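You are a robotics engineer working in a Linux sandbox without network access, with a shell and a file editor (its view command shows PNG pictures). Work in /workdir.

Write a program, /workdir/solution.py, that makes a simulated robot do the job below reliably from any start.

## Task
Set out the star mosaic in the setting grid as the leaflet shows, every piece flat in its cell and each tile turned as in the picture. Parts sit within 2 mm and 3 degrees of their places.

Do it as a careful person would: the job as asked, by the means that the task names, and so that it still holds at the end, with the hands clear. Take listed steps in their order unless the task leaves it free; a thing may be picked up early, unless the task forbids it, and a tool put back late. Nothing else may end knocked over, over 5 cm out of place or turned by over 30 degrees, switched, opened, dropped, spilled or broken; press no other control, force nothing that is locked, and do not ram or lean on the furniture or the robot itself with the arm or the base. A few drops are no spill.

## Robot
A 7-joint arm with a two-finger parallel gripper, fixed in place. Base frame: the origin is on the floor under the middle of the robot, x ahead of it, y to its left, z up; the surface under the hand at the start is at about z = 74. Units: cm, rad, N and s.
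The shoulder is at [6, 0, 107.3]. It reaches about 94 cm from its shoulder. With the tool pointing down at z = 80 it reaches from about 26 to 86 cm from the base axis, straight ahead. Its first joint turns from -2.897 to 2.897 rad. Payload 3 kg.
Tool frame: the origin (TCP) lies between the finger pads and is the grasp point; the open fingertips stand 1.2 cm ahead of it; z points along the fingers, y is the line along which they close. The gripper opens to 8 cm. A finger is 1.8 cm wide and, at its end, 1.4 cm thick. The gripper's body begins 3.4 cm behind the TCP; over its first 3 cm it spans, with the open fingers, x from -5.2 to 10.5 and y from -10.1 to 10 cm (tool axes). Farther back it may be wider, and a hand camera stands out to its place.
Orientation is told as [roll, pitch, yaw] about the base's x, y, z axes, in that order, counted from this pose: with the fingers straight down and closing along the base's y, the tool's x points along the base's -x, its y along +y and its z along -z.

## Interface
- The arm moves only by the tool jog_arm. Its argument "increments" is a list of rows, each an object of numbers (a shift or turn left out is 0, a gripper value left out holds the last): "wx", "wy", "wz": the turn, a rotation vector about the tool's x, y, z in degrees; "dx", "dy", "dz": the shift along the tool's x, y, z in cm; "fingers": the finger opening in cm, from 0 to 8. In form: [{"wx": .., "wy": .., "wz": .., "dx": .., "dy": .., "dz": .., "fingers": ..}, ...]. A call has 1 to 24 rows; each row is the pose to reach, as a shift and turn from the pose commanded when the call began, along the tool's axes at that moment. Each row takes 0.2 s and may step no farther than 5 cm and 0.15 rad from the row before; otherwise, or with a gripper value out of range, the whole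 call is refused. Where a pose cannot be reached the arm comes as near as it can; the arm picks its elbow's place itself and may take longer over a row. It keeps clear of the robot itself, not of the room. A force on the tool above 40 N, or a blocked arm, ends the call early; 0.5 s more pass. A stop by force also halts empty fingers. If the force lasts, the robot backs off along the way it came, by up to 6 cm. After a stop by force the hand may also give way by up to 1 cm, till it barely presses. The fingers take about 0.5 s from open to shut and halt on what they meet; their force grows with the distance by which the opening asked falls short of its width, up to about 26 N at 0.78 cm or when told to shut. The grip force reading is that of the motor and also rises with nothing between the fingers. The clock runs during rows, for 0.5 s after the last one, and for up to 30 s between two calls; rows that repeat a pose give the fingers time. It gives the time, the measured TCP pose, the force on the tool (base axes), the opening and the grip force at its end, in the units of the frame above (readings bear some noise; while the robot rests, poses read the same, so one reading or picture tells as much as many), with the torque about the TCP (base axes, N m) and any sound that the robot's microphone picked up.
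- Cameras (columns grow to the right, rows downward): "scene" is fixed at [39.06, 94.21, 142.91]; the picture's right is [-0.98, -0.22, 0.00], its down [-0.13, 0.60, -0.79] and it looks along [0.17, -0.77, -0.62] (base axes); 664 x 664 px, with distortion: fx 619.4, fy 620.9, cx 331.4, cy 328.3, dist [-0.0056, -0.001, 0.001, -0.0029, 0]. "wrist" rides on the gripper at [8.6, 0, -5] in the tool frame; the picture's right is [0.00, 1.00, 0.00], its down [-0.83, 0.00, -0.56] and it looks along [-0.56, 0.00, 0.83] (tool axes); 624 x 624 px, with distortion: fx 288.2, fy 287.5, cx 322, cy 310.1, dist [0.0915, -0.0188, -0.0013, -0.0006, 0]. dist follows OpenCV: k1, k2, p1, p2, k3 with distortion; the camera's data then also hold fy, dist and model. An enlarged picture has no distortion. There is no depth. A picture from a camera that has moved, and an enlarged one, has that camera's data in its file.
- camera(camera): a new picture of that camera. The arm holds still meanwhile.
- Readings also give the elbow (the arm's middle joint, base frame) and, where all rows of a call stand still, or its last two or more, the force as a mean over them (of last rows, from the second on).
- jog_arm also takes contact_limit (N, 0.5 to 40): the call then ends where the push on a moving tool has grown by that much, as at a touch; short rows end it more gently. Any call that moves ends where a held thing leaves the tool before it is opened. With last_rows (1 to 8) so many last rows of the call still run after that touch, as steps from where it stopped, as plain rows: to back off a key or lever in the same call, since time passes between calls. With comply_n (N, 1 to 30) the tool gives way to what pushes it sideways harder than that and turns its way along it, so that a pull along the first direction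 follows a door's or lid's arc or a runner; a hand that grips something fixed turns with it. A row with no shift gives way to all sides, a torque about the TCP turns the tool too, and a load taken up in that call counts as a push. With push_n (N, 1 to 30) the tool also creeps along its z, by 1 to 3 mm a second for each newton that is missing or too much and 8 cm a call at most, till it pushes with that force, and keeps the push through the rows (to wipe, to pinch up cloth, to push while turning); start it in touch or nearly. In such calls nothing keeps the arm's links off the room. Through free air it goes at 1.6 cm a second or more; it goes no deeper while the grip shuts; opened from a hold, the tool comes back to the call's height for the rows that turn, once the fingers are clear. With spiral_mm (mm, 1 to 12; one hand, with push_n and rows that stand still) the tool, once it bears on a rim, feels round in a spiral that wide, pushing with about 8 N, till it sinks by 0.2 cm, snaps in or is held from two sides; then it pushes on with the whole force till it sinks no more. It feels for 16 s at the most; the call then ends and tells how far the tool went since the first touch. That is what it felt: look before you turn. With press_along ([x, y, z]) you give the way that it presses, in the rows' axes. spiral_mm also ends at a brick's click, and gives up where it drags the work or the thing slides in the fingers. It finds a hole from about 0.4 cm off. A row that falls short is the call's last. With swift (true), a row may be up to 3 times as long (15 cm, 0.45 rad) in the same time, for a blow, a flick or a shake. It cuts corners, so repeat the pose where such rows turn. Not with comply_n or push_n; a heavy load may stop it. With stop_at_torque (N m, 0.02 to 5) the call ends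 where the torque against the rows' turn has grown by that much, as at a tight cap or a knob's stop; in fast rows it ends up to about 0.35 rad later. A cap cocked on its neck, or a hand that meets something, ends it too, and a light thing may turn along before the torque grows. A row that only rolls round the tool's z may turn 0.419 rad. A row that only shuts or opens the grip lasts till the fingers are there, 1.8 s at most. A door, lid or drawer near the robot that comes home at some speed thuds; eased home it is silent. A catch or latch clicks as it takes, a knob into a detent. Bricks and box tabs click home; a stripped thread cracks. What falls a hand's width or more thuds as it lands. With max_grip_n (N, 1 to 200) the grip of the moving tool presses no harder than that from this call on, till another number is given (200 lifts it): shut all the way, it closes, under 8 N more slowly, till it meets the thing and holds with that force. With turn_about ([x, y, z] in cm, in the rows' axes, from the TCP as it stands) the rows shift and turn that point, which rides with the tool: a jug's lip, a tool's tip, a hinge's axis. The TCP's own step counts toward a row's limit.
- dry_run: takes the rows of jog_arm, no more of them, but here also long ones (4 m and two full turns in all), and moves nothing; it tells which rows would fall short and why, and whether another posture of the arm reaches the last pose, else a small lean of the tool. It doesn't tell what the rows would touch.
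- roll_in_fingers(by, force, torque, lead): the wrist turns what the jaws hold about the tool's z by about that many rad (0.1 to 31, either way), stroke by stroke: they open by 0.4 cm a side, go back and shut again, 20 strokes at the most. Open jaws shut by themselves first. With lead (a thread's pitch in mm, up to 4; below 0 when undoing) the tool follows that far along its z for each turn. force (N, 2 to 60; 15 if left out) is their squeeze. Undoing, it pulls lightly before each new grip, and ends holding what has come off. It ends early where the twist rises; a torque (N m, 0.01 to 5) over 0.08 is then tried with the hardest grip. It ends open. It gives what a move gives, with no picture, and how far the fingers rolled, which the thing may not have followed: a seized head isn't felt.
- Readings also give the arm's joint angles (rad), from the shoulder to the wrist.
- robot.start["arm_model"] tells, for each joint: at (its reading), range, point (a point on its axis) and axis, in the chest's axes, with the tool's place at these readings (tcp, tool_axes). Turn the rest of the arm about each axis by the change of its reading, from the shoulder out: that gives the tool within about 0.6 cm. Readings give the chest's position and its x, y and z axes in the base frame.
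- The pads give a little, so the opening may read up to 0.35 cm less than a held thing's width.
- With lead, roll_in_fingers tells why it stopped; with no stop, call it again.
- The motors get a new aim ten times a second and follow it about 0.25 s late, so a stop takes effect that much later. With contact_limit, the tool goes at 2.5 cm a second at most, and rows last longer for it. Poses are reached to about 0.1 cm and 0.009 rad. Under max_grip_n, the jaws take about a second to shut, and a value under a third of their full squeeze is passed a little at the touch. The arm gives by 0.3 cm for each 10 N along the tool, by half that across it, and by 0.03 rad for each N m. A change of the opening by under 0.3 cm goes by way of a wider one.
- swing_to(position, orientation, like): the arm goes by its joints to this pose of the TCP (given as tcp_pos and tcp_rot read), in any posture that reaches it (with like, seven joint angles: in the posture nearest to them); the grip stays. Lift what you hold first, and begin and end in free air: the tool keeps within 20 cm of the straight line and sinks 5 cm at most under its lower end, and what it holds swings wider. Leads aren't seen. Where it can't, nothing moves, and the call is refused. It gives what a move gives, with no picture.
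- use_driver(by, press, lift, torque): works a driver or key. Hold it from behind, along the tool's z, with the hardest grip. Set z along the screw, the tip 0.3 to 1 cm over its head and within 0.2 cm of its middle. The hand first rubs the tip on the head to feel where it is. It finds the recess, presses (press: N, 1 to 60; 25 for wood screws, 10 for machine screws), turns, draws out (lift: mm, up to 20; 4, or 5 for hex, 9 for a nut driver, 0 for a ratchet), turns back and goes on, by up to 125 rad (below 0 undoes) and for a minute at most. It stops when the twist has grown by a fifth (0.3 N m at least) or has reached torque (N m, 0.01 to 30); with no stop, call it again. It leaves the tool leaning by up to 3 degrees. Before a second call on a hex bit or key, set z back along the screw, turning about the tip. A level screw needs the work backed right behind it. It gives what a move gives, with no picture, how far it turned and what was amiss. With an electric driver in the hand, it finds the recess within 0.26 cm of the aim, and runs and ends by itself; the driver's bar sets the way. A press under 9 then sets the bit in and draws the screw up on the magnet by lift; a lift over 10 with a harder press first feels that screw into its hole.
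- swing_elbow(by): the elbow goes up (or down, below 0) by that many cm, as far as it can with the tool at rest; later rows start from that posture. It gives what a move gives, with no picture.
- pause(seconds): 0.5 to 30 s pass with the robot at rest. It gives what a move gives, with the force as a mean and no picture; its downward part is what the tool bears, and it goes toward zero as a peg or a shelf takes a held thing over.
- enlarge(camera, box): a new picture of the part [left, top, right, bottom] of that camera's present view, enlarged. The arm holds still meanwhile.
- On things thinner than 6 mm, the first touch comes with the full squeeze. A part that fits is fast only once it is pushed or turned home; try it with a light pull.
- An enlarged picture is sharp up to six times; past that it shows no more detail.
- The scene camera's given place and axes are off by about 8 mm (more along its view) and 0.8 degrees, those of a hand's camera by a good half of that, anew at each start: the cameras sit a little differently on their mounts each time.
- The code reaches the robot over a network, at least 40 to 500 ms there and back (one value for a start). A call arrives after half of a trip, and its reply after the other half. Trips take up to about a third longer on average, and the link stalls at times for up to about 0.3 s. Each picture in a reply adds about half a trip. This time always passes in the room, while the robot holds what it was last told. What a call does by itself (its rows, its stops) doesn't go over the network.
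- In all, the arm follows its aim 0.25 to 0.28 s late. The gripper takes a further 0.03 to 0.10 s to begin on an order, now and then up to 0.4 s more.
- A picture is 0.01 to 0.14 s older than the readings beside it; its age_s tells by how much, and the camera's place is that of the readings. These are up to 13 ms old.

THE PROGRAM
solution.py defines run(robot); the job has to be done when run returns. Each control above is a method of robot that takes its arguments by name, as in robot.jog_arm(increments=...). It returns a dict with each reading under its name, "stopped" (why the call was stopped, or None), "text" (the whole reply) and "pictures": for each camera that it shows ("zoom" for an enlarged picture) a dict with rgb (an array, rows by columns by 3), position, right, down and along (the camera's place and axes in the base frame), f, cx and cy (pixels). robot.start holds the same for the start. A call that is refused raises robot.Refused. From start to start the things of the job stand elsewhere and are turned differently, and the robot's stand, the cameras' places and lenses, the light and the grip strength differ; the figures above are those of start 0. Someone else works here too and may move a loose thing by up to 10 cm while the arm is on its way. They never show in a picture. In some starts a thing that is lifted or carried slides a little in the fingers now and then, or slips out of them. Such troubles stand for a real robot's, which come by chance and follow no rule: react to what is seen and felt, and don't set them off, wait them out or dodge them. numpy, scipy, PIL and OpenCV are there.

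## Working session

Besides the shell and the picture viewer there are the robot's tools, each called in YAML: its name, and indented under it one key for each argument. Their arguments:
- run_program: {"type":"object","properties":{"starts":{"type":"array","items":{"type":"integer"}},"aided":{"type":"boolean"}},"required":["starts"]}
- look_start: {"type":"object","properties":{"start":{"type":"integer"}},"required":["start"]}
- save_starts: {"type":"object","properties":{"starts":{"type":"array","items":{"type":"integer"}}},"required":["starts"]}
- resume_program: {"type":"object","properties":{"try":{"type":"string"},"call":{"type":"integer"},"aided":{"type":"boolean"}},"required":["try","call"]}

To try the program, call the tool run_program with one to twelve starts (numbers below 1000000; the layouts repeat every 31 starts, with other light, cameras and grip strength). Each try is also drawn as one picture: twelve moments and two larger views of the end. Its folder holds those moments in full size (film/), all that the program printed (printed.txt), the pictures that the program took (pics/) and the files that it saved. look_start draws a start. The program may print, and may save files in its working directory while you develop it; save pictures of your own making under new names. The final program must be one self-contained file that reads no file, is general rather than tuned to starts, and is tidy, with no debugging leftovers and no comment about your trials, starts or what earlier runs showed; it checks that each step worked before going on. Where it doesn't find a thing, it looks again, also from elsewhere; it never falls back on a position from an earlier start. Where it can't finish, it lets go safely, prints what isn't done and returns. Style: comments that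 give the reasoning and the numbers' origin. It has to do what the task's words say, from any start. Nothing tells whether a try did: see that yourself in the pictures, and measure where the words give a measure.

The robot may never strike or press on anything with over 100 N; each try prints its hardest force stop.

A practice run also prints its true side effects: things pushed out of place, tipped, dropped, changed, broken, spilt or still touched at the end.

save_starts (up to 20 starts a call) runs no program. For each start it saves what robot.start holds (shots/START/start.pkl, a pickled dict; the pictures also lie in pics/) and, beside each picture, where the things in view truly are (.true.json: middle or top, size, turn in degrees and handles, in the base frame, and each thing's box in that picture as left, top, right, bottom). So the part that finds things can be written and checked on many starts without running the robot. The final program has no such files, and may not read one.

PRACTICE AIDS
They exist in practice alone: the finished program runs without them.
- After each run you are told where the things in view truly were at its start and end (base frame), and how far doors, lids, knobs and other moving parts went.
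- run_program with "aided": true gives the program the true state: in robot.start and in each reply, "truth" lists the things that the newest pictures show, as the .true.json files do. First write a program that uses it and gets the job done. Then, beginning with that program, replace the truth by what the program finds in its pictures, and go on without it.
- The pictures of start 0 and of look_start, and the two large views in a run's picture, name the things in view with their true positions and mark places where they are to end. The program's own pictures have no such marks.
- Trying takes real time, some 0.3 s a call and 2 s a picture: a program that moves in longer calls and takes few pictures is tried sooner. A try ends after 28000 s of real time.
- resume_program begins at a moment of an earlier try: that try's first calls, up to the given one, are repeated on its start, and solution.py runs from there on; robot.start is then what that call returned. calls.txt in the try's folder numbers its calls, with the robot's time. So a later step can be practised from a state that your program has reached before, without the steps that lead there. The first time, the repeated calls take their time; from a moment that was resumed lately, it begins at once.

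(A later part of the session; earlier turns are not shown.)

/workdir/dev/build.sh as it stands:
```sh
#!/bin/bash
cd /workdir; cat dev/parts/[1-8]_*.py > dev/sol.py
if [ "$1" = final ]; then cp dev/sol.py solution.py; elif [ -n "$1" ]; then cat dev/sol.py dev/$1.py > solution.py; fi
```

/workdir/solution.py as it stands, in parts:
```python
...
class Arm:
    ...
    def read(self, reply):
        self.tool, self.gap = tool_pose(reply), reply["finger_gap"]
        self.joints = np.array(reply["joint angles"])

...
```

```bash
cd /workdir; cat dev/parts/3_pieces.py; cat dev/faults5.py; cat tmp/s1.py; cat tmp/k8.py
```

```text
# ---------------------------------------------------------------- the pieces

# Colours as they come out once the picture is balanced on the grid's grey.
GREY = 130.0
BLUE, ORANGE, CREAM, RED = np.array([(40, 62, 125), (181, 130, 35), (205, 192, 172), (154, 69, 43)])
ANY = np.zeros(3)

# How freely a fit may shift and turn a piece, along and about the piece's own axes.
LYING = np.array([1, 1, 1e-4, 1e-5, 1e-5, 0.3])
SUNK = np.array([0.03, 0.03, 1, 1e-5, 1e-5, 0.01])
FREE = np.array([1, 1, 1, 0.2, 0.2, 0.3])


def colour_classes(top):
    """How much each pixel of a map looks like each glaze, from 0 to 1.

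    Balanced, warm is 0.3 on wood, 0 on the grid, 0.1 on cream, 0.7 on orange and -0.5 on
    blue; red is 0.15 on wood and 0.37 on red. Cream is 2.2 times as light as wood, the
    grid 1.4 times and a strip 0.4 times. The limits leave room for shadow and glare.
    """
    wood = top.seen & (abs(top.warm - 0.3) < 0.08) & (top.red < 0.2)
    grey = top.seen & (abs(top.warm) < 0.04)
    levels = np.r_[top.light[wood], top.light[grey] / 1.4]
    light = top.light / (np.median(levels) if len(levels) else GREY / 1.4)
    neutral = ramp(top.warm, 0.22, 0.15) * ramp(top.warm, -0.2, -0.1)
    tinted = np.maximum(ramp(top.warm, 0.015, 0.055), ramp(light, 1.7, 2.0))
    yellowish = ramp(top.warm, 0.38, 0.5) * ramp(top.red, 0.3, 0.25)
    classes = {"blue": ramp(top.warm, -0.06, -0.22),
               "orange": yellowish * ramp(light, 0.5, 0.8),
               "red": ramp(top.red, 0.18, 0.26),
               "cream": neutral * tinted * ramp(light, 0.9, 1.25),
               "black": neutral * (0.45 + 0.55 * ramp(light, 0.95, 0.65))}
    return {name: share * top.seen for name, share in classes.items()}


def pattern(kind, x, y):
    """Where a piece shows which glaze, and a band just round it."""
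    a, b = HALF[kind]
    out = np.maximum(abs(x) - a, abs(y) - b)
    face = ramp(out, 0.0, -0.25)
    if kind == "sun":
        radius = np.hypot(x - a, y - b)
        parts = {"orange": radius < SUN_DISC - 0.1, "blue": radius > SUN_RING + 0.1}
    elif kind == "point":
        parts = {"blue": x + y > 0.15, "cream": x + y < -0.15}
    elif kind == "diamond":
        parts = {"red": abs(x) + abs(y) < DIAMOND - 0.15, "cream": abs(x) + abs(y) > DIAMOND + 0.2}
    else:
        parts = {"black": True}
    # A strip's side is as black as its top, so the band keeps farther off.
    near = 0.6 if kind == "strip" else 0.15
    band = (out > near) & (out < near + 0.6)
    return {name: face * part for name, part in parts.items()}, band


def spot_pieces(view, frame, half, kinds):
    """Pieces whose top lies near a frame's plane, by their patterns; good to about 0.3 cm."""
    top = Map(view, frame, half, 4.0)
    radius = int(13 * top.scale)
    shares = {name: correlator(share, radius) for name, share in colour_classes(top).items()}
    found = []
    for kind in kinds:
        period = 2 * np.pi / len(SAME_TURNS[kind])
        yaws = np.arange(0, period, np.radians(2.5 if kind == "strip" else 7.5))
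        scores = np.ones((len(yaws), *top.seen.shape), np.float32)
        for score, yaw in zip(scores, yaws):
            parts, band = pattern(kind, *top.stencil(np.hypot(*HALF[kind]) + 1.6, yaw))
            # A glaze should end at the outline, and for a strip that is all there is to go by.
            outside = (0.9 if kind == "strip" else 0.35) * unit_sum(band)
            for name, part in parts.items():
                score *= np.clip(shares[name](unit_sum(part) - outside), 0, 1) ** (1 / len(parts))
        peaks = (scores == ndimage.maximum_filter(scores, 9, mode="wrap")) & (scores > 0.4)
        found += [Piece(kind, flat(top.point((row, column)), yaw_of(frame) + yaws[turn]),
                        scores[turn, row, column]) for turn, row, column in np.argwhere(peaks)]
    return found


def overlap(a, b):
    """Whether two finds claim the same room, so that only one of them can be true.

    Strips may lie across each other, and a clear find may lie on a piece of another kind.
    """
    under, top = sorted((a, b), key=lambda piece: piece.pose[2, 3])
    crossed = a.kind == b.kind == "strip" and misfit(a.pose, b.pose, a.kind)[1] > 0.2
    stacked = a.kind != b.kind and top.score > 0.7 and (top.pose - under.pose)[2, 3] > 0.3
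    tops = (a.top_at(b.pose[:3, 3], 0.6), b.top_at(a.pose[:3, 3], 0.6))
    return np.isfinite(tops).any() and not crossed and not stacked


def same_piece(a, b, within):
    shift, turn, _ = misfit(a.pose, b.pose, a.kind)
    return a.kind == b.kind and shift < within and turn < 0.15


def distinct(pieces):
    """The pieces, best first, without those that overlap a better one."""
    kept = []
    for piece in sorted(pieces, key=lambda piece: -piece.score):
        if not any(overlap(piece, other) for other in kept):
            kept.append(piece)
    return kept


def edges(kind, eye):
    """Points on the edges that an eye sees, all in the piece's frame.

    Returns the points, their tangents, the change of colour towards the tangent's left
    (zero where any will do) and the number of the edge each lies on: 0 to 3 are the
    outline, 1 and 3 being a strip's ends.
    """
    a, b = HALF[kind]
    lines = []

    def line(start, end, z, change):
        start, end = np.r_[start, z], np.r_[end, z]
        length = np.linalg.norm(end - start)
        count = int(np.clip(length / 0.25, 8, 36))
        share = np.linspace(0.25 / length, 1 - 0.25 / length, count)[:, None]
        tangents = np.tile((end - start) / length, (count, 1))
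        lines.append((start + share * (end - start), tangents, change))

    corners = np.array([(a, b), (-a, b), (-a, -b), (a, -b)])
    for start, end in zip(corners, np.roll(corners, -1, 0)):
        middle = (start + end) / 2
        outward = middle / np.linalg.norm(middle)
        slant = np.arctan2((eye[:2] - middle) @ outward, abs(eye[2]))
        # The line of sight grazes a rounded edge inside the sharp corner. On a black strip
        # the edge also mirrors what lies behind, as if it were 2.5 times as round.
        inset = ROUNDING * (1 + (abs(np.sin(slant)) - 1) / np.cos(slant)) * outward
        if kind != "strip":
            line(start - inset * (slant < 0), end - inset * (slant < 0), 0, ANY)
        elif slant >= 0:
            line(start, end, -THICK, ANY)   # its side is as black as its top
        elif slant > -1.15:
            line(start - 2.5 * inset, end - 2.5 * inset, 0, ANY)
        else:
            lines.append((np.zeros((0, 3)), np.zeros((0, 3)), ANY))   # too grazing to be trusted
    if kind == "point":
        line((-a, b), (a, -b), 0, BLUE - CREAM)
    elif kind == "diamond":
        tips = DIAMOND * np.array([(1, 0), (0, 1), (-1, 0), (0, -1)])
        for start, end in zip(tips, np.roll(tips, -1, 0)):
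            line(start, end, 0, RED - CREAM)
    elif kind == "sun":
        angle = np.linspace(np.pi + 0.1, 1.5 * np.pi - 0.1, 18)
        ray = np.c_[np.cos(angle), np.sin(angle), 0 * angle]
        for radius, change in ((SUN_DISC, ORANGE - CREAM), (SUN_RING, CREAM - BLUE)):
            lines.append(((*HALF[kind], 0) + radius * ray, np.cross((0, 0, 1), ray), change))
    counts = [len(points) for points, _, _ in lines]
    return (np.vstack([points for points, _, _ in lines]), np.vstack([way for _, way, _ in lines]),
            np.repeat([change for _, _, change in lines], counts, 0),
            np.repeat(np.arange(len(lines)), counts))


Trace = namedtuple("Trace", "points normals pixels strength scale line")


def trace_edges(view, kind, where, window):
    """Where the picture shows a piece's edges, searched within window cm across each."""
    points, tangents, changes, line = edges(kind, (inverse(where) @ view.camera)[:3, 3])
    world = place_points(where, points)
    pixels = view.project(world)
    along = view.project(place_points(where, points + 0.08 * tangents)) - pixels
    # Pictures run clockwise, so the tangent's left on the top face is (dy, -dx) there.
    normals = along[:, ::-1] * (1, -1) / (np.linalg.norm(along, axis=1, keepdims=True) + 1e-9)
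    lefts = np.cross((0, 0, 1), tangents)
    aside = view.project(place_points(where, points + 0.08 * lefts)) - pixels
    scale = np.maximum(np.sum(aside * normals, 1) / 0.08,
                       0.7 * view.focal[0] / np.linalg.norm(world - view.camera[:3, 3], axis=1))
    scale = np.minimum(scale, 80.0)
    reach = np.maximum(window * scale, 2.0)
    step = max(0.5, reach.max() / 24)
    count = int(np.ceil((reach.max() + 3) / step))
    offsets = np.arange(-count, count + 1) * step
    across = pixels[:, None] + offsets[:, None] * normals[:, None]
    samples = [view.sample(across + shift * along[:, None]) for shift in (-1.5, -0.5, 0.5, 1.5)]
    colours = np.mean([colour for colour, _ in samples], 0)
    seen = np.all([clear for _, clear in samples], 0)
    blur = max(1.0, 0.012 * np.median(scale), step)
    slope = ndimage.gaussian_filter1d(colours, blur / step, 1, order=1) * 2.5 * blur / step
    slope /= ndimage.gaussian_filter1d(colours.mean(-1), 2 * blur / step, 1)[..., None] + 30
    size = np.linalg.norm(changes, axis=1, keepdims=True)
    strength = np.where(size > 0, np.einsum("ijk,ik->ij", slope, changes / (size + 1e-9)),
                        np.linalg.norm(slope, axis=-1))
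    strength *= ndimage.minimum_filter1d(seen, 2 * int(2 / step + 0.5) + 1, 1)
    peak = np.zeros(strength.shape, bool)
    peak[:, 1:-1] = (strength[:, 1:-1] > strength[:, :-2]) & (strength[:, 1:-1] >= strength[:, 2:])
    off = abs(offsets / reach[:, None])
    merit = np.sqrt(np.maximum(strength, 0)) * np.where(off <= 1, 1 - 0.7 * off ** 2, 0) * peak
    at = np.clip(merit.argmax(1), 1, 2 * count - 1)
    rows = np.arange(len(at))
    before, here, after = (strength[rows, at + shift] for shift in (-1, 0, 1))
    bend = np.minimum(before - 2 * here + after, -1e-9)
    between = np.clip(0.5 * (before - after) / bend, -0.5, 0.5)   # the top of a parabola
    pixels = pixels + (offsets[at] + between * step)[:, None] * normals
    keep = np.all(seen | (abs(offsets) > 3), 1)
    return Trace(*(values[keep] for values in
                   (points, normals, pixels, here * (merit[rows, at] > 0), scale, line)))


def fit_piece(view, kind, start, spread, windows=(0.5, 0.3, 0.15, 0.1)):
    """Fits a piece's edges to a picture. Its score is the share of them that were met."""
    def errors(x):
        pixels = view.project(place_points(moved(x), trace.points))
        return np.sum((pixels - trace.pixels) * trace.normals, 1)

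    def moved(x):
        return start @ pose(x[:3], x[3:])

    x, unsure = np.zeros(6), 0.035
    if kind == "strip":
        # Highlights make its edges twice as unsure as a tile's; they hardly tell depth or roll.
        unsure, spread = 0.07, spread * (1, 1, 0.1, 0.03, 0.1, 1)
    for window in windows:
        trace = trace_edges(view, kind, moved(x), max(window, 3 * unsure))
        if len(trace.points) < 30:
            return Piece(kind, start, 0.0)
        # Steps under 6 % of the brightness are grain, and no edge is better than 0.7 px.
        trust = ramp(trace.strength, 0.06, 0.25)
        noise = np.maximum(unsure * trace.scale, 0.7)
        for _ in range(3):
            error = errors(x)
            slopes = np.stack([(errors(x + 1e-4 * unit) - error) / 1e-4 for unit in np.eye(6)], 1)
            stray = error / np.maximum(noise, 0.3 * window * trace.scale)
            weight = trust / noise ** 2 / (1 + stray ** 2) ** 2
            normal = slopes.T @ (weight[:, None] * slopes) + np.diag(spread ** -2.0)
            x -= np.linalg.solve(normal, slopes.T @ (weight * error) + x / spread ** 2)
    return Piece(kind, moved(x), fit_score(kind, trace, abs(errors(x)) / noise))


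def fit_score(kind, trace, strays):
    """The geometric mean, over groups of edges that each must show, of the share that does."""
    met = ramp(trace.strength, 0.05, 0.1) * ramp(strays, 2.0, 1.0)
    lines = np.flatnonzero(np.bincount(trace.line) > 3)
    if kind == "strip":
        # Only an end tells where along its line a strip lies. It outdoes the wood's grain.
        end_met = ramp(trace.strength, 0.15, 0.3) * ramp(strays, 3.0, 2.0)
        met = np.where(trace.line % 2, end_met, met)
        # A neighbour may hide the foot of its long side.
        met = np.maximum(met, 0.4 * (trace.line % 2 == 0) * (trace.points[:, 2] < 0))
        groups = [lines[lines == n] for n in lines] + [[]] * (not any(lines % 2))
    else:
        # The glaze's edges count as much as the outline: they tell a tile's kind and turn.
        groups = [lines[lines < 4], lines[lines >= 4]]
    shares = [np.mean([met[trace.line == n].mean() for n in group] or 0.0) for group in groups]
    return np.prod(shares) ** (1 / len(shares))


def likeliest(fits):
    """The best of some fits. A strip's outline may fit a higher pose too, so that counts less."""
    return max(fits, key=lambda fit: fit.score - 0.25 * (fit.kind == "strip") * fit.pose[2, 3])


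def looks_black(view, where):
    """Whether a strip lies here rather than blue tiles or grey grid, which have like edges."""
    top = Map(view, where, np.subtract(HALF["strip"], 0.3), 4.0)
    return (top.seen.any() and np.percentile(top.light[top.seen], 40) < 0.5 * GREY
            and np.mean(top.warm[top.seen] < -0.25) < 0.05)


def fit_riding(view, slot, near, height):
    """The best fit of a piece that rides on its cell, or near a pose, at about this height."""
    shifts = np.arange(-3, 3.1, 0.6) if slot.kind == "strip" else (-0.5, 0, 0.5)
    places = [near] + [slot.pose @ pose((shift, 0, 0)) for shift in shifts]
    return likeliest(fit_piece(view, slot.kind, raised(where, height - where[2, 3]), FREE)
                     for where in places)


def find_at_cell(view, slot, near):
    """A slot's piece, seated there or riding on what is round the cell, or None."""
    fit = fit_piece(view, slot.kind, slot.pose, LYING, (0.3, 0.15, 0.1))
    if fit.score < 0.75 or apart(fit.pose, slot.pose) > 0.12:
        level = slot.pose[2, 3]
        riding = fit_riding(view, slot, near, np.clip(near[2, 3], level + RIB / 2, level + THICK))
        fit = riding if riding.score > fit.score + 0.1 else fit
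    if fit.score > 0.45 and same_piece(fit, slot, 3.5):
        return fit
    if slot.kind == "strip" and looks_black(view, slot.pose):
        return Piece(slot.kind, slot.pose)   # its edges are lost in shadow: touch has to tell
    return None


# ---- debug wrapper
import pickle, time, traceback
LOG=[];CAP=2200
class Spy:
    def __init__(s,r): s.r=r; s.start=r.start; s.Refused=r.Refused; s.t=0; s.truth=[]; s.n=0
    def __getattr__(s,name):
        f=getattr(s.r,name)
        def call(**k):
            if s.t>CAP: raise RuntimeError('time cap')
            r=f(**k); s.t=r.get('time',s.t)
            if r.get('truth') is not None and name=='camera': s.truth=r['truth']
            if name=='camera': s.n+=1
            LOG.append(('call',name,k,{a:b for a,b in r.items() if a!='pictures'}))
            return r
        return call
OUT=open('trace.txt','w')
def note(*a): print('%6.1f p%03d'%(SPY.t,SPY.n),*a,file=OUT,flush=True)
def d(P): return '[%.2f %.2f %.2f] yaw %.1f tilt %.1f,%.1f'%(*P[:3,3],np.degrees(yaw_of(P)),*np.degrees(P[2,:2]))
def wrapm(cls,name,before=None,after=None):
    f=getattr(cls,name)
    def g(self,*a,**k):
        if before: before(self,*a,**k)
        r=f(self,*a,**k)
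        if after: after(self,r,*a,**k)
        return r
    setattr(cls,name,g)
wrapm(Job,'set_up',after=lambda j,r:(note('mount',j.mount[:3,3].round(3),turn_of(j.mount).round(4),'grid',d(j.bench.grid),'card',d(j.bench.card),round(j.bench.card_half,1),'loose',len(j.bench.loose)),LOG.append(('setup',j.mount,j.balance,j.bench.grid,j.bench.card,j.bench.card_half)),[note('   ',p.kind,'%.2f'%p.score,d(p.pose)) for p in j.bench.loose]))
wrapm(Job,'fill',before=lambda j,s:note('=====',s.name))
wrapm(Job,'approach',after=lambda j,r,s:note('plan',r.deed,r.piece.kind,'%.2f'%r.piece.score,d(r.piece.pose),'| grasp',d(r.tool@DOWN),'gap %.1f'%r.gap,'' if r.deed=='set' else '| goal '+d(r.goal)))
wrapm(Job,'pick',after=lambda j,r,p:(note('picked gap',j.arm.gap,'held',d(DOWN@j.held)),LOG.append(('pick',SPY.n,p.piece.kind,p.piece.pose,j.held))))
wrapm(Job,'check_grip',before=lambda j:LOG.append(('grip',SPY.n+1,j.carried.kind,j.held)),after=lambda j,r:note('held',d(DOWN@j.held),'fits',*['%.2f'%f.score for f in FITS[-19:] if f.n==SPY.n][:1],'%.2f'%max(f.score for f in FITS[-19:] if f.n==SPY.n),len([f for f in FITS[-19:] if f.n==SPY.n])))
FITS=[]
_fit=fit_piece
def fit_piece(*a,**k):
    f=_fit(*a,**k);f.n=SPY.n;FITS.append(f);return f
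_cal=calibrate
def calibrate(*a,**k):
    r=_cal(*a,**k);note('cal',r[0][:3,3].round(3),turn_of(r[0]).round(4),d(r[1]),np.sort(r[2])[::-1].round(1)[:8],len(r[2]));return r
GOAL=[None]
wrapm(Job,'lower_into',before=lambda j,g:GOAL.__setitem__(0,(j,g)))
wrapm(Job,'let_go',before=lambda j,g:GOAL.__setitem__(0,None))
def felt(a,r,*x,**k):
    if GOAL[0] and GOAL[0][0].carried:
        j,g=GOAL[0];o=inverse(g)@a.tool@j.held
        note('  down',r,d(o),'lag',(a.tool-a.aim)[:3,3].round(2));LOG.append(('down',r,j.carried.kind,o,(a.tool-a.aim)[:3,3]))
wrapm(Arm,'feel',after=felt)
wrapm(Arm,'unwind',before=lambda a,t:note('UNWIND',a.joints),after=lambda a,r,t:note('unwound',a.joints))
wrapm(Job,'survey',before=lambda j,k:k() or note('SURVEY'))
wrapm(Arm,'can_pass',after=lambda a,r,s:r or note('cannot pass',*[d(p@DOWN) for p in s[1::2]]))
wrapm(Job,'recover',before=lambda j,*a:note('RECOVER',*a))
wrapm(Job,'doubtful_slots',after=lambda j,r:note('doubtful',[s.name for s in r]))
wrapm(Bench,'scan',after=lambda b,r,*a,**k:(note('scan',len(b.loose),' '.join('%s%.2f@%.0f,%.0f,%.1f'%(p.kind[:2],p.score,*p.pose[:3,3]) for p in r)),LOG.append(('scan',SPY.n,a[1:],[(p.kind,p.pose,p.score) for p in r]))))
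wrapm(Job,'look',after=lambda j,r:LOG.append(('look',SPY.n,j.arm.gap)))
_work=Job.work
def work(self):
    try: _work(self)
    except (Setback,Trouble): raise
    except Exception: _print(traceback.format_exc()[-1200:]);raise
Job.work=work
_print=print
_run=run
def run(robot):
    global SPY,print
    SPY=Spy(robot)
    def print(*a,**k):
        _print(*a,**k)
        if 'file' not in k: note('PRINT',*a)
    t=time.process_time()
    try: _run(SPY)
    except Exception: _print(traceback.format_exc()[-1200:])
    pickle.dump(LOG,open('log.pkl','wb'))
    _print('robot time',SPY.t,'cpu %.0f'%(time.process_time()-t),'pics',SPY.n)
def truly(p):
    th=SPY.truth['things'] if isinstance(SPY.truth,dict) else SPY.truth
    th=[t for t in th or [] if p.kind in t['name']]
    if not th: return ''
    t=min(th,key=lambda t:np.hypot(*(p.pose[:2,3]-t['centre'][:2])))
    return 'TRUE err %s yaw %s tilt %s'%((p.pose[:3,3]-t['centre']-(0,0,.5)).round(2),t['yaw'],t.get('tilt',0))
wrapm(Job,'approach',after=lambda j,r,s:note('      ',truly(r.piece)))

_fac=find_at_cell
def find_at_cell(v,s,near):
    r=_fac(v,s,near);LOG.append(('inspect',SPY.n,s.kind,near))
    if r: note('inspect %.2f'%r.score,d(inverse(s.pose)@r.pose));note('      ',truly(r))
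    return r
wrapm(Job,'press_on',after=lambda j,r,w,l:(note('proud',None if r is None else '%.3f'%(r-l)),LOG.append(('proud',None if r is None else r-l))))
wrapm(Job,'nudge',before=lambda j,w,g:note('NUDGE from',d(inverse(g)@w)))
wrapm(Job,'lift_off',before=lambda j,p:note('LIFT OFF',p.kind,d(p.pose)))
wrapm(Job,'is_covered',after=lambda j,r,p:p.piece.kind=='strip' and p.piece.score<0.8 and note('covered?',r))
CAP=3600
_lower=Job.lower_into
TODO=list(range(2,20))+[16,17,18,19]
def lower_into(self,goal):
    n=len(self.bench.seated)
    if n not in TODO: return _lower(self,goal)
    TODO.remove(n)
    rng=np.random.default_rng(int(abs(self.mount[0,3])*1e6)+len(TODO))
    target=raised(goal,THICK+1.3)@inverse(self.held)
    pts=np.vstack([BODY,fingertips(self.arm.gap),Piece(self.carried.kind,self.held).points(2.0)])
    poses=self.planner.route(target,pts,2.5);k=int(rng.uniform(0.25,1.0)*len(poses));poses=(poses+[target]*3)[:k+3]
    note('FAULT',k,d(poses[k]@self.held))
    cut=max(0,len(poses)-24)
    if cut: self.arm.follow(poses[:cut])
    rows=self.arm.rows(poses[cut:]);rows[max(0,k-cut-1)]['fingers']=width_of(self.carried)+0.7
    r=self.robot.jog_arm(increments=rows);self.arm.read(r);self.arm.aim=self.arm.tool
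    self.arm.move(raised(self.arm.aim,1.2));self.arm.set_fingers(0.2)
    raise Setback('injected slip')
Job.lower_into=lower_into
_p2=_print
def _print(*a,**k):
    if 'file' in k or 'injected' not in str(a): _p2(*a,**k)
import glob,re,sys
for f in sorted(sum((glob.glob('/workdir/runs/%s*/trace.txt'%a) for a in sys.argv[1:]),[])):
    L=open(f).read().split('\n');on=False;out=[]
    for l in L:
        t=l[12:]
        if t.startswith('====') or 'doubtful' in t:
            if on: print(f.split('/')[3],' | '.join(out[:16]))
            on=False;out=[]
        if 'PRINT step 6' in t and ('slip' in t or 'left the tool' in t) and not on: on=True;out.append(t[14:21]);continue
        if not on: continue
        if t.startswith('scan'): out.append('scan '+' '.join(x[2:] for x in t.split()[2:] if x[:2]=='st'))
        elif t.startswith('inspect'): out.append('insp '+t.split()[1]+' y'+t.split('yaw ')[1].split()[0])
        elif 'TRUE' in t:
            e=[float(x) for x in re.search(r'\[(.*)\]',t)[1].split()]
            if abs(e[0])+abs(e[1])<5: out[-1]+=' (T %s)'%t.split('] ')[1].replace('yaw ','').replace(' tilt ','/')
        elif t.startswith('proud'): out.append(t)
        elif t.startswith('plan'): out.append(' '.join(t.split()[1:2]+t.split()[3:9]))
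        elif t.startswith('PRINT'): out.append('!'+t.split(': ',1)[-1][4:26])
        elif t.startswith('picked'): out.append('picked')
    if on: print(f.split('/')[3],' | '.join(out[:16]),'FAILED')
import sys;sys.path.insert(0,'/workdir/dev')
from off import *
ims=[]
for a in sys.argv[1:]:
    name,n=a.split(':');r=Run(name);n=int(n)
    P=[Piece(k,p,s) for e in r.log if e[0]=='scan' and e[1]==n for k,p,s in e[3]]
    ims.append(show(r.view(n),P))
sheet(ims,min(3,len(ims)),624)
```

```bash
cd /workdir; cp -r dev/parts dev/parts_v9; dev/build.sh final; awk 'length>100' solution.py | head; python -c "import ast;ast.parse(open('solution.py').read())"; python tmp/s1.py 027 | cut -c1-600 | head -40
```

```text
027_start158 strip 1 | scan 0.62@80,8,75.9 | insp 0.69 y-0.1 (T 87.0/25) | proud 0.940 | insp 0.91 y0.7 (T 90.0/2) | proud 0.280 | insp 1.00 y0.1 (T 90.0/0) | proud -0.000
027_start158 strip 2 | scan  | insp 1.00 y-0.1 (T -1.0/90) | proud None | !piece is not felt at i | scan  | scan 1.00@59,53,75.0 | set 1.00 [58.51 52.73 75.04] yaw 6.1 (T 6.0/0) | picked | !cted slip | scan 0.88@63,39,75.0 0.58@69,24,75.0 | insp 0.81 y0.1 (T -1.0/90) | proud None | !piece is not felt at i | scan  | insp 0.90 y-0.1 (T -1.0/90)
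027_start158 strip 3 | scan  | !piece is not seen at i | scan  | scan  | scan 0.79@68,26,75.0 | scan  | scan  | scan  | scan 0.61@68,25,75.0 | scan  | scan  | scan  | scan 0.60@68,25,75.0 | scan  | scan 
027_start159 strip 1 | scan  | scan 1.00@59,-34,75.0 | set 1.00 [59.24 -33.58 75.03] yaw 174.3 | picked | !cted slip | scan 1.00@73,-3,76.2 | scan 0.93@73,-3,76.4 | set 0.93 [73.16 -3.31 76.40] yaw 53.6 (T 53.0/9) | picked | insp 0.91 y-0.1 (T 90.0/0) | proud -0.030
027_start159 strip 2 | scan 1.00@67,39,75.0 | scan 0.87@67,39,75.0 | set 0.87 [66.99 39.35 75.03] yaw 174.9 (T -5.0/0) | picked | !cted slip | scan 1.00@67,31,75.0 | insp 1.00 y0.0 | proud None | !piece is not felt at i | scan  | scan 0.86@68,31,75.0 | set 0.86 [67.51 30.79 75.03] yaw 178.0 (T -2.0/0) | picked | insp 0.83 y0.1 (T 0.0/0) | proud -0.010
027_start159 strip 3 | scan 0.68@60,30,75.7 | scan 0.93@60,30,75.9 | set 0.93 [59.85 29.89 75.93] yaw 134.7 (T -45.0/7) | picked | !cted slip | scan  | insp 0.80 y0.0 | proud None | !piece is not felt at i | scan  | scan  | scan  | scan  | scan 1.00@67,-19,75.0 | scan 1.00@66,-19,75.0
027_start159 strip 4 | scan  | scan  | scan  | scan  | scan  | scan  | scan  | scan  | scan  | scan  | scan  | scan  | scan 0.83@59,11,76.8 0.66@70,-1,76.1 | scan  | scan 0.81@59,10,76.4
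027_start160 strip 1 | scan 1.00@69,-14,75.0 | scan 1.00@69,-14,75.0 | set 1.00 [69.21 -14.29 75.04] yaw 35.6 (T 36.0/0) | picked | !cted slip | scan 0.83@73,-7,75.5 0.63@69,-1,76.3 | scan 0.86@72,-9,75.8 0.64@67,-1,76.4 | scan 0.96@72,-8,75.8 0.72@67,-2,76.6 | scan 0.89@73,-8,75.7 0.71@69,-1,76.5 | carry 0.71 [68.64 -1.34 76.47] yaw -2.2 | !fingers did not close  | scan  | scan 0.71@69,-2,77.1 0.68@71,-9,76.1 | carry 0.71 [68.51 -1.70 77.09] yaw -1.8 | !fingers did not close  FAILED
027_start161 strip 1 | scan 0.90@75,-6,75.9 | scan 1.00@75,-6,75.9 | set 1.00 [75.36 -6.10 75.93] yaw 42.0 (T 42.0/7) | picked | !cted slip | scan  | insp 0.89 y0.3 | proud None | !piece is not felt at i | scan  | scan 1.00@68,52,75.0 1.00@68,46,75.0 | set 1.00 [67.91 46.00 75.04] yaw 4.9 (T 5.0/0) | picked | !piece does not go down | scan 0.65@80,10,75.7 FAILED
027_start162 strip 1 | scan 0.96@68,-18,75.0 | scan 1.00@68,-18,75.0 | set 1.00 [67.55 -18.32 75.04] yaw 23.5 (T 24.0/0) | picked | !cted slip | scan 0.61@73,-8,75.8 | scan 0.99@71,-10,75.7 0.74@68,-1,76.0 | carry 0.99 [71.48 -9.62 75.70] yaw 41.2 (T 41.0/4) | picked | scan  | scan 0.93@76,-34,75.0 | set 0.93 [76.05 -34.06 75.04] yaw 169.3 | picked | insp 0.97 y-0.0 | proud -0.015
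027_start162 strip 2 | scan 0.98@65,45,75.0 0.81@63,56,75.0 | scan 0.94@65,45,75.0 0.92@63,56,75.0 | set 0.94 [65.42 45.44 75.04] yaw 5.6 (T 5.0/0) | picked | !cted slip | scan  | insp 1.00 y-0.1 | proud None | !piece is not felt at i | scan  | scan 1.00@71,-13,75.0 | set 1.00 [70.97 -13.20 75.04] yaw 41.1 (T 41.0/0) | picked | insp 0.97 y-0.1 (T 0.0/0) | proud -0.015
027_start162 strip 3 | scan  | insp 1.00 y0.0 | proud None | !piece is not felt at i | scan  | scan 0.83@66,35,75.0 | scan 0.86@66,35,75.0 | set 0.86 [66.50 35.21 75.04] yaw 3.3 (T 3.0/0) | picked | !cted slip | scan 0.78@56,12,76.3 | insp 0.46 y0.1 (T -83.0/11) | proud 0.885 | insp 0.61 y0.3 (T -85.0/11) | proud 0.915
027_start162 strip 4 | scan  | scan  | scan  | scan  | scan  | scan  | scan  | scan  | scan  | scan  | scan 0.99@63,14,76.8 | scan 0.98@63,14,76.8 | set 0.98 [62.89 13.67 76.84] yaw 61.8 (T -118.0/0) | picked | !cted slip
027_start164 strip 1 | scan 0.95@45,-57,75.8 | scan 1.00@45,-57,75.8 | set 1.00 [45.00 -56.91 75.77] yaw -4.9 (T -5.0/5) | picked | !cted slip | scan 0.93@61,-51,76.2 | scan 0.61@63,-52,76.7 | carry 0.61 [63.00 -52.04 76.69] yaw 44.4 (T 36.0/12) | !nger met something bes | scan 0.91@61,-51,76.7 | insp 0.88 y0.2 (T 36.0/12) | proud 0.935 | insp 0.62 y-0.7 | proud 0.505 | insp 0.00 y0.0 (T 41.0/0)
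027_start164 strip 2 | scan 1.00@72,-21,75.0 | scan 1.00@72,-21,75.0 | set 1.00 [72.37 -20.62 75.05] yaw -43.6 (T -44.0/0) | picked | !cted slip | scan 1.00@67,-28,75.0 | scan 1.00@67,-28,75.0 | set 1.00 [66.64 -28.44 75.05] yaw -44.6 (T -45.0/0) | picked | insp 0.98 y0.0 (T -45.0/0) | proud -0.035
027_start164 strip 3 | scan 1.00@38,-53,75.0 | scan 1.00@38,-53,75.0 | set 1.00 [38.19 -53.10 75.05] yaw -8.6 | picked | !cted slip | scan  | insp 0.61 y-1.4 | proud 0.495 | insp 0.99 y0.0 | proud -0.015
027_start164 strip 4 | scan 0.65@47,-49,75.9 | insp 0.00 y-0.0 (T -45.0/90) | proud 0.795 | insp 0.61 y0.3 (T -45.0/90) | proud 0.765 | insp 0.00 y-0.0 (T -45.0/90) | proud 0.765 | insp 0.67 y0.5 (T -46.0/90) | proud 0.775 | !piece does not settle  | scan 0.74@47,-50,75.8 | scan 0.79@46,-50,75.8 | !trip can be gripped | scan 0.63@48,-49,76.7 | insp 0.69 y-2.0 (T -46.0/90) FAILED
027_start165 strip 1 | scan 0.97@78,6,76.8 | scan 0.98@78,6,76.8 | set 0.98 [77.76 6.14 76.82] yaw 80.1 (T 80.0/0) | picked | !cted slip | scan 0.60@79,7,76.3 | scan  | scan 0.93@78,6,76.8 | set 0.93 [77.82 6.15 76.82] yaw 80.2 (T 80.0/0) | picked | insp 0.95 y-0.1 (T 90.0/0) | proud -0.015
027_start165 strip 2 | scan 0.70@60,40,75.0 | scan 0.62@60,40,75.0 | set 0.62 [60.41 39.51 75.02] yaw 5.1 (T 3.0/0) | picked | !cted slip | scan  | insp 0.99 y-0.1 (T 0.0/90) | proud None | !piece is not felt at i | scan  | scan 1.00@70,-36,75.0 | set 1.00 [70.04 -35.75 75.02] yaw 167.1 | picked | insp 0.99 y-0.2 (T 0.0/90) | proud 0.005
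027_start165 strip 3 | scan 0.79@57,10,76.1 | insp 0.64 y0.3 (T -90.0/2) | proud 0.315 | insp 0.98 y0.1 (T -90.0/0) | proud -0.015
027_start165 strip 4 | scan  | scan  | scan  | scan  | scan  | scan  | scan  | scan  | scan  | scan  | scan 0.94@65,-2,75.8 | scan  | scan 0.74@67,-1,76.3 | set 0.74 [67.46 -1.18 76.32] yaw -0.0 | !fingers did not close  FAILED
```

run_program:
  starts: [166,167]

```text
start 166: the program ran to its end; ended at 953 s after 509 calls; force stops 0; side effects: none; picture: runs/028_start166/film.png
truly, at the start (base frame, cm): sun mosaic tile middle [49.0, 29.2, 74.5], turned -9.0 degrees; point mosaic tile middle [55.4, -20.7, 74.5], turned 54.0 degrees; point mosaic tile middle [65.2, 29.8, 74.5], turned 84.0 degrees; diamond mosaic tile middle [81.5, 37.9, 74.5], turned -95.0 degrees; border strip middle [62.1, 54.2, 74.5], turned -20.0 degrees; sun mosaic tile middle [66.2, -10.1, 74.5], turned -12.0 degrees; point mosaic tile middle [56.9, 39.6, 74.5], turned 86.0 degrees; point mosaic tile middle [54.1, -8.7, 74.5], turned 173.0 degrees; diamond mosaic tile middle [49.0, 20.8, 74.5], turned -37.0 degrees; border strip middle [74.4, 43.8, 74.5], turned 2.0 degrees; sun mosaic tile middle [80.2, 30.0, 74.5], turned 92.0 degrees; point mosaic tile middle [81.1, -10.8, 74.5], turned -173.0 degrees; point mosaic tile middle [63.6, -17.0, 74.5], turned 92.0 degrees; diamond mosaic tile middle [73.5, -10.0, 74.5], turned -89.0 degrees; border strip middle [74.7, -24.5, 74.5], turned 5.0 degrees; sun mosaic tile middle [90.9, -17.1, 74.5], turned 66.0 degrees
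truly, at the end (base frame, cm): sun mosaic tile middle [70.8, 12.7, 75.3], turned 0.0 degrees; point mosaic tile middle [70.8, 17.8, 75.3], turned 90.0 degrees; point mosaic tile middle [60.4, 7.5, 75.3], turned 90.0 degrees; diamond mosaic tile middle [76.0, 2.2, 75.3], turned -90.0 degrees; border strip middle [68.2, 21.5, 75.3], turned 0.0 degrees; sun mosaic tile middle [65.6, 12.6, 75.3], turned 90.0 degrees; point mosaic tile middle [65.6, 2.2, 75.3], turned -90.0 degrees; point mosaic tile middle [70.8, 2.2, 75.3], turned -180.0 degrees; diamond mosaic tile middle [60.4, 2.2, 75.3], turned -90.0 degrees; border strip middle [68.3, -1.5, 75.3], turned 0.0 degrees; sun mosaic tile middle [70.8, 7.4, 75.3], turned -89.0 degrees; point mosaic tile middle [60.4, 12.7, 75.3], turned -180.0 degrees; point mosaic tile middle [76.0, 7.5, 75.3], turned 0.0 degrees; diamond mosaic tile middle [76.0, 17.9, 75.3], turned 0.0 degrees; border strip middle [79.7, 10.0, 75.3], turned 90.0 degrees; sun mosaic tile middle [65.6, 7.4, 75.3], turned 180.0 degrees
step 2, sun 3: stopped in row 11: the held thing left the tool; the commanded pose is now the measured one
The mosaic is set out.

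start 167: the program ran to its end; ended at 1110 s after 539 calls; force stops 0; side effects: none; picture: runs/028_start167/film.png
truly, at the start (base frame, cm): sun mosaic tile middle [46.9, 28.6, 74.5], turned 3.0 degrees; point mosaic tile middle [47.3, -18.8, 74.5], turned 95.0 degrees; point mosaic tile middle [65.7, 30.8, 74.5], turned 89.0 degrees; diamond mosaic tile middle [82.9, 39.1, 74.5], turned -83.0 degrees; border strip middle [60.4, 52.4, 74.5], turned 6.0 degrees; sun mosaic tile middle [65.7, -7.9, 74.5], turned 7.0 degrees; point mosaic tile middle [57.1, 41.6, 74.5], turned 103.0 degrees; point mosaic tile middle [56.6, -9.1, 74.5], turned 157.0 degrees; diamond mosaic tile middle [46.6, 19.3, 74.5], turned 29.0 degrees; border strip middle [75.1, 46.5, 74.5], turned 1.0 degrees; sun mosaic tile middle [79.8, 32.0, 74.5], turned 93.0 degrees; point mosaic tile middle [80.8, -8.3, 74.5], turned -149.0 degrees; point mosaic tile middle [57.1, -19.4, 74.5], turned 104.0 degrees; diamond mosaic tile middle [73.1, -10.4, 74.5], turned -87.0 degrees; border strip middle [66.2, -26.7, 74.5], turned -7.0 degrees; sun mosaic tile middle [83.2, -20.7, 74.5], turned 104.0 degrees
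truly, at the end (base frame, cm): sun mosaic tile middle [70.8, 12.6, 75.3], turned 0.0 degrees; point mosaic tile middle [60.4, 12.6, 75.3], turned -180.0 degrees; point mosaic tile middle [76.0, 7.4, 75.3], turned 0.0 degrees; diamond mosaic tile middle [76.0, 2.2, 75.3], turned -90.0 degrees; border strip middle [68.2, 21.5, 75.3], turned 0.0 degrees; sun mosaic tile middle [65.6, 12.6, 75.3], turned 90.0 degrees; point mosaic tile middle [70.8, 17.8, 75.3], turned 90.0 degrees; point mosaic tile middle [60.4, 7.4, 75.3], turned 90.0 degrees; diamond mosaic tile middle [60.4, 17.8, 75.3], turned 0.0 degrees; border strip middle [68.2, -1.5, 75.3], turned 0.0 degrees; sun mosaic tile middle [70.8, 7.5, 75.3], turned -90.0 degrees; point mosaic tile middle [65.6, 2.2, 75.3], turned -90.0 degrees; point mosaic tile middle [70.8, 2.3, 75.3], turned -180.0 degrees; diamond mosaic tile middle [60.4, 2.2, 75.3], turned -90.0 degrees; border strip middle [56.7, 10.0, 75.3], turned 90.0 degrees; sun mosaic tile middle [65.6, 7.4, 75.3], turned -180.0 degrees
step 4, point 1: a finger met something beside the piece
step 4, point 2: the piece does not go down into its cell
The mosaic is set out.
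```

```bash
cd /workdir; awk '/===== step 6/{p=1} p' runs/027_start163/trace.txt | cut -c1-260 | head -70; grep -n "mount" runs/027_start163/trace.txt | cut -c1-250;  grep -A20 "mount" runs/027_start163/trace.txt | grep strip
```

```text
1291.2 p120 ===== step 6, strip 1
1300.3 p121 scan 4 st1.00@71,48,75.0 st0.96@75,53,75.0
1307.8 p121 plan slide strip 1.00 [71.41 47.76 75.02] yaw 5.4 tilt 0.0,-0.0 | grasp [70.04 48.43 76.56] yaw 104.9 tilt 4.1,-10.6 gap 0.5 | goal [66.43 47.28 75.02] yaw 5.4 tilt 0.0,-0.0
1307.8 p121        TRUE err [0.01 0.06 0.02] yaw 5.0 tilt 0
1322.8 p122 scan 4 st0.96@75,53,75.0 st0.77@67,47,75.0
1335.4 p122 plan slide strip 0.96 [75.28 53.34 75.02] yaw 5.8 tilt -0.0,-0.0 | grasp [72.36 54.37 76.81] yaw -162.0 tilt -30.5,-10.8 gap 0.5 | goal [62.34 52.04 75.02] yaw 5.8 tilt -0.0,-0.0
1335.4 p122        TRUE err [-0.02  0.04  0.02] yaw 6.0 tilt 0
1359.2 p123 scan 4 st0.88@66,47,75.0
1373.3 p124 scan 4 st0.90@76,-26,75.0 st0.63@73,-34,75.0
1385.1 p124 plan carry strip 0.90 [76.43 -25.97 75.02] yaw 171.4 tilt -0.0,-0.0 | grasp [76.43 -25.97 75.62] yaw 171.4 tilt -0.0,-0.0 gap 3.0 | goal [68.50 -23.77 75.02] yaw 171.4 tilt 0.0,0.0
1385.1 p124        TRUE err [0.03 0.03 0.02] yaw -9.0 tilt 0
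1392.7 p124 picked gap 1.71 held [-0.13 0.00 -0.66] yaw 0.0 tilt 0.0,-0.0
1404.1 p124 cannot pass [72.62 -34.15 75.62] yaw -10.2 tilt 0.0,-0.0 [65.57 -31.18 75.62] yaw -10.2 tilt 0.0,0.0
1404.1 p124 cannot pass [72.62 -34.15 75.62] yaw -10.2 tilt 0.0,-0.0 [64.11 -29.70 75.62] yaw -10.2 tilt 0.0,0.0
1404.1 p124 cannot pass [72.62 -34.15 75.62] yaw -10.2 tilt 0.0,-0.0 [62.64 -31.18 75.62] yaw -10.2 tilt 0.0,0.0
1404.1 p124 cannot pass [69.60 -33.60 75.62] yaw -10.2 tilt 0.0,-0.0 [62.55 -30.64 75.62] yaw -10.2 tilt 0.0,0.0
1404.1 p124 cannot pass [69.60 -33.60 75.62] yaw -10.2 tilt 0.0,-0.0 [61.09 -29.16 75.62] yaw -10.2 tilt 0.0,0.0
1404.1 p124 cannot pass [69.60 -33.60 75.62] yaw -10.2 tilt 0.0,-0.0 [59.62 -30.64 75.62] yaw -10.2 tilt 0.0,0.0
1404.1 p124 cannot pass [75.63 -34.69 75.62] yaw -10.2 tilt 0.0,-0.0 [68.59 -31.73 75.62] yaw -10.2 tilt 0.0,0.0
1404.1 p124 cannot pass [75.63 -34.69 75.62] yaw -10.2 tilt 0.0,-0.0 [67.13 -30.25 75.62] yaw -10.2 tilt 0.0,0.0
1404.1 p124 cannot pass [75.63 -34.69 75.62] yaw -10.2 tilt 0.0,-0.0 [65.66 -33.21 75.62] yaw -10.2 tilt 0.0,0.0
1404.1 p124 cannot pass [66.58 -33.06 75.62] yaw -10.2 tilt 0.0,-0.0 [59.54 -30.10 75.62] yaw -10.2 tilt 0.0,0.0
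1404.1 p124 cannot pass [66.58 -33.06 75.62] yaw -10.2 tilt 0.0,-0.0 [58.07 -28.62 75.62] yaw -10.2 tilt 0.0,0.0
1404.1 p124 cannot pass [66.58 -33.06 75.62] yaw -10.2 tilt 0.0,-0.0 [56.61 -30.10 75.62] yaw -10.2 tilt 0.0,0.0
1416.6 p125 scan 4 st0.93@73,-34,75.0
1425.7 p125 plan carry strip 0.93 [72.63 -34.11 75.02] yaw 169.7 tilt -0.0,0.0 | grasp [72.63 -34.11 75.62] yaw -10.3 tilt 0.0,-0.0 gap 3.0 | goal [65.57 -31.18 75.02] yaw 169.7 tilt 0.0,0.0
1425.7 p125        TRUE err [  4.33 -10.31   0.02] yaw -9.0 tilt 0
1433.3 p125 picked gap 1.73 held [0.08 -0.00 -0.61] yaw -180.0 tilt 0.0,-0.0
1453.2 p126 scan 4 st0.87@66,-31,75.0
1463.0 p126 plan carry strip 0.87 [65.52 -31.18 75.02] yaw 169.7 tilt -0.0,0.0 | grasp [65.52 -31.18 75.62] yaw -10.3 tilt 0.0,-0.0 gap 3.0 | goal [62.64 -29.70 75.02] yaw 169.7 tilt 0.0,0.0
1463.0 p126        TRUE err [-2.78 -7.38  0.02] yaw -9.0 tilt 0
1470.6 p126 picked gap 1.73 held [0.07 0.00 -0.52] yaw -180.0 tilt 0.0,-0.0
1491.1 p127 scan 4 st0.76@63,-30,75.0
1506.7 p128 scan 4 st0.98@68,-24,75.0 st0.87@63,-30,75.0
1516.6 p128 plan carry strip 0.98 [68.34 -23.85 75.02] yaw 171.5 tilt 0.0,-0.0 | grasp [68.34 -23.85 75.62] yaw -8.5 tilt -0.0,0.0 gap 3.0 | goal [65.57 -22.29 75.02] yaw 171.5 tilt 0.0,0.0
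1516.6 p128        TRUE err [ 0.04 -0.05  0.02] yaw -9.0 tilt 0
1524.2 p128 picked gap 1.74 held [-0.05 0.00 -0.59] yaw -180.0 tilt 0.0,0.0
1544.1 p129 scan 4 st0.99@63,-30,75.0 st0.81@66,-22,75.0
1554.3 p129 plan carry strip 0.99 [62.68 -29.77 75.02] yaw 169.7 tilt 0.0,-0.0 | grasp [62.68 -29.77 75.62] yaw -10.3 tilt -0.0,0.0 gap 3.0 | goal [65.57 -31.18 75.02] yaw 169.7 tilt 0.0,0.0
1554.3 p129        TRUE err [-2.92 -7.57  0.02] yaw -9.0 tilt 0
1561.9 p129 picked gap 1.7 held [0.04 0.00 -0.63] yaw -180.0 tilt -0.0,-0.0
1584.5 p130 scan 3 st0.92@67,47,75.0
1593.8 p130 plan carry strip 0.92 [66.52 47.26 75.02] yaw 5.7 tilt -0.0,-0.0 | grasp [66.52 47.26 75.62] yaw 5.7 tilt -0.0,-0.0 gap 3.0 | goal [58.25 41.44 75.02] yaw 5.7 tilt 0.0,0.0
1593.8 p130        TRUE err [0.02 0.06 0.02] yaw 6.0 tilt 0
1601.4 p130 picked gap 1.75 held [-0.12 0.00 -0.53] yaw -0.0 tilt 0.0,-0.0
1621.4 p131 scan 3 st0.64@58,42,75.0
1631.3 p131 plan carry strip 0.64 [58.21 41.53 75.02] yaw 5.7 tilt -0.0,-0.0 | grasp [58.21 41.53 75.62] yaw -174.3 tilt 0.0,0.0 gap 3.0 | goal [55.32 39.95 75.02] yaw 5.7 tilt 0.0,0.0
1631.3 p131        TRUE err [0.01 0.03 0.02] yaw 6.0 tilt 0
1636.0 p131 covered? False
1643.0 p131 picked gap 1.76 held [0.01 -0.00 -0.56] yaw -180.0 tilt 0.0,-0.0
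1661.9 p132 scan 3 st0.78@55,40,75.0
1671.0 p132 plan carry strip 0.78 [55.30 40.02 75.02] yaw 5.7 tilt -0.0,-0.0 | grasp [55.30 40.02 75.62] yaw 5.7 tilt -0.0,-0.0 gap 3.0 | goal [58.25 41.44 75.02] yaw 5.7 tilt 0.0,0.0
1671.0 p132        TRUE err [-0.    0.12  0.02] yaw 6.0 tilt 0
1675.7 p132 covered? False
1683.2 p132 picked gap 1.73 held [-0.11 0.00 -0.58] yaw -0.0 tilt 0.0,-0.0
1702.6 p133 scan 3 st0.64@58,41,75.0
1711.8 p133 plan carry strip 0.64 [58.34 41.47 75.02] yaw 5.7 tilt -0.0,-0.0 | grasp [58.34 41.47 75.62] yaw 5.7 tilt -0.0,-0.0 gap 3.0 | goal [55.32 41.44 75.02] yaw 5.7 tilt 0.0,0.0
1711.8 p133        TRUE err [0.04 0.07 0.02] yaw 6.0 tilt 0
1716.5 p133 covered? False
1724.1 p133 picked gap 1.71 held [-0.03 0.00 -0.52] yaw 0.0 tilt -0.0,-0.0
1743.8 p134 scan 3 st0.96@66,-22,75.0
1752.2 p134 plan carry strip 0.96 [65.62 -22.23 75.02] yaw 171.5 tilt 0.0,0.0 | grasp [65.62 -22.23 75.62] yaw -8.5 tilt -0.0,-0.0 gap 3.0 | goal [62.64 -20.81 75.02] yaw 171.5 tilt 0.0,0.0
1752.2 p134        TRUE err [ 0.02 -0.03  0.02] yaw -9.0 tilt 0
1759.8 p134 picked gap 1.72 held [0.07 0.00 -0.59] yaw -180.0 tilt -0.0,-0.0
1779.0 p135 scan 3 st0.97@63,-21,75.0
1787.2 p135 plan carry strip 0.97 [62.63 -20.82 75.02] yaw 171.1 tilt 0.0,-0.0 | grasp [62.63 -20.82 75.62] yaw -8.9 tilt -0.0,0.0 gap 3.0 | goal [65.57 -22.29 75.02] yaw 171.1 tilt 0.0,0.0
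1787.2 p135        TRUE err [-0.07 -0.02  0.02] yaw -9.0 tilt 0
1794.9 p135 picked gap 1.7 held [0.03 0.00 -0.66] yaw -180.0 tilt -0.0,0.0
1813.3 p136 scan 3 st0.98@66,-31,75.0 st0.66@66,-22,75.0
1822.1 p136 plan carry strip 0.98 [65.51 -31.22 75.02] yaw 169.9 tilt -0.0,0.0 | grasp [65.51 -31.22 75.62] yaw -10.1 tilt 0.0,-0.0 gap 3.0 | goal [62.64 -29.70 75.02] yaw 169.9 tilt 0.0,0.0
6:  77.9 p011 mount [ 0.173  0.176 -0.503] [-0.0002 -0.0021 -0.0006] grid [68.15 10.06 74.82] yaw -0.0 tilt 0.0,0.0 card [86.37 12.14 74.02] yaw -0.8 tilt 0.0,0.0 21.4 loose 20
  77.9 p011     strip 1.00 [72.57 -34.15 75.02] yaw 169.5 tilt -0.0,-0.0
  77.9 p011     strip 0.91 [76.42 -26.01 75.02] yaw 171.0 tilt 0.0,0.0
  77.9 p011     strip 0.88 [71.37 47.73 75.02] yaw 5.5 tilt -0.0,0.0
  77.9 p011     strip 0.80 [75.24 53.29 75.02] yaw 5.6 tilt -0.0,0.0
```

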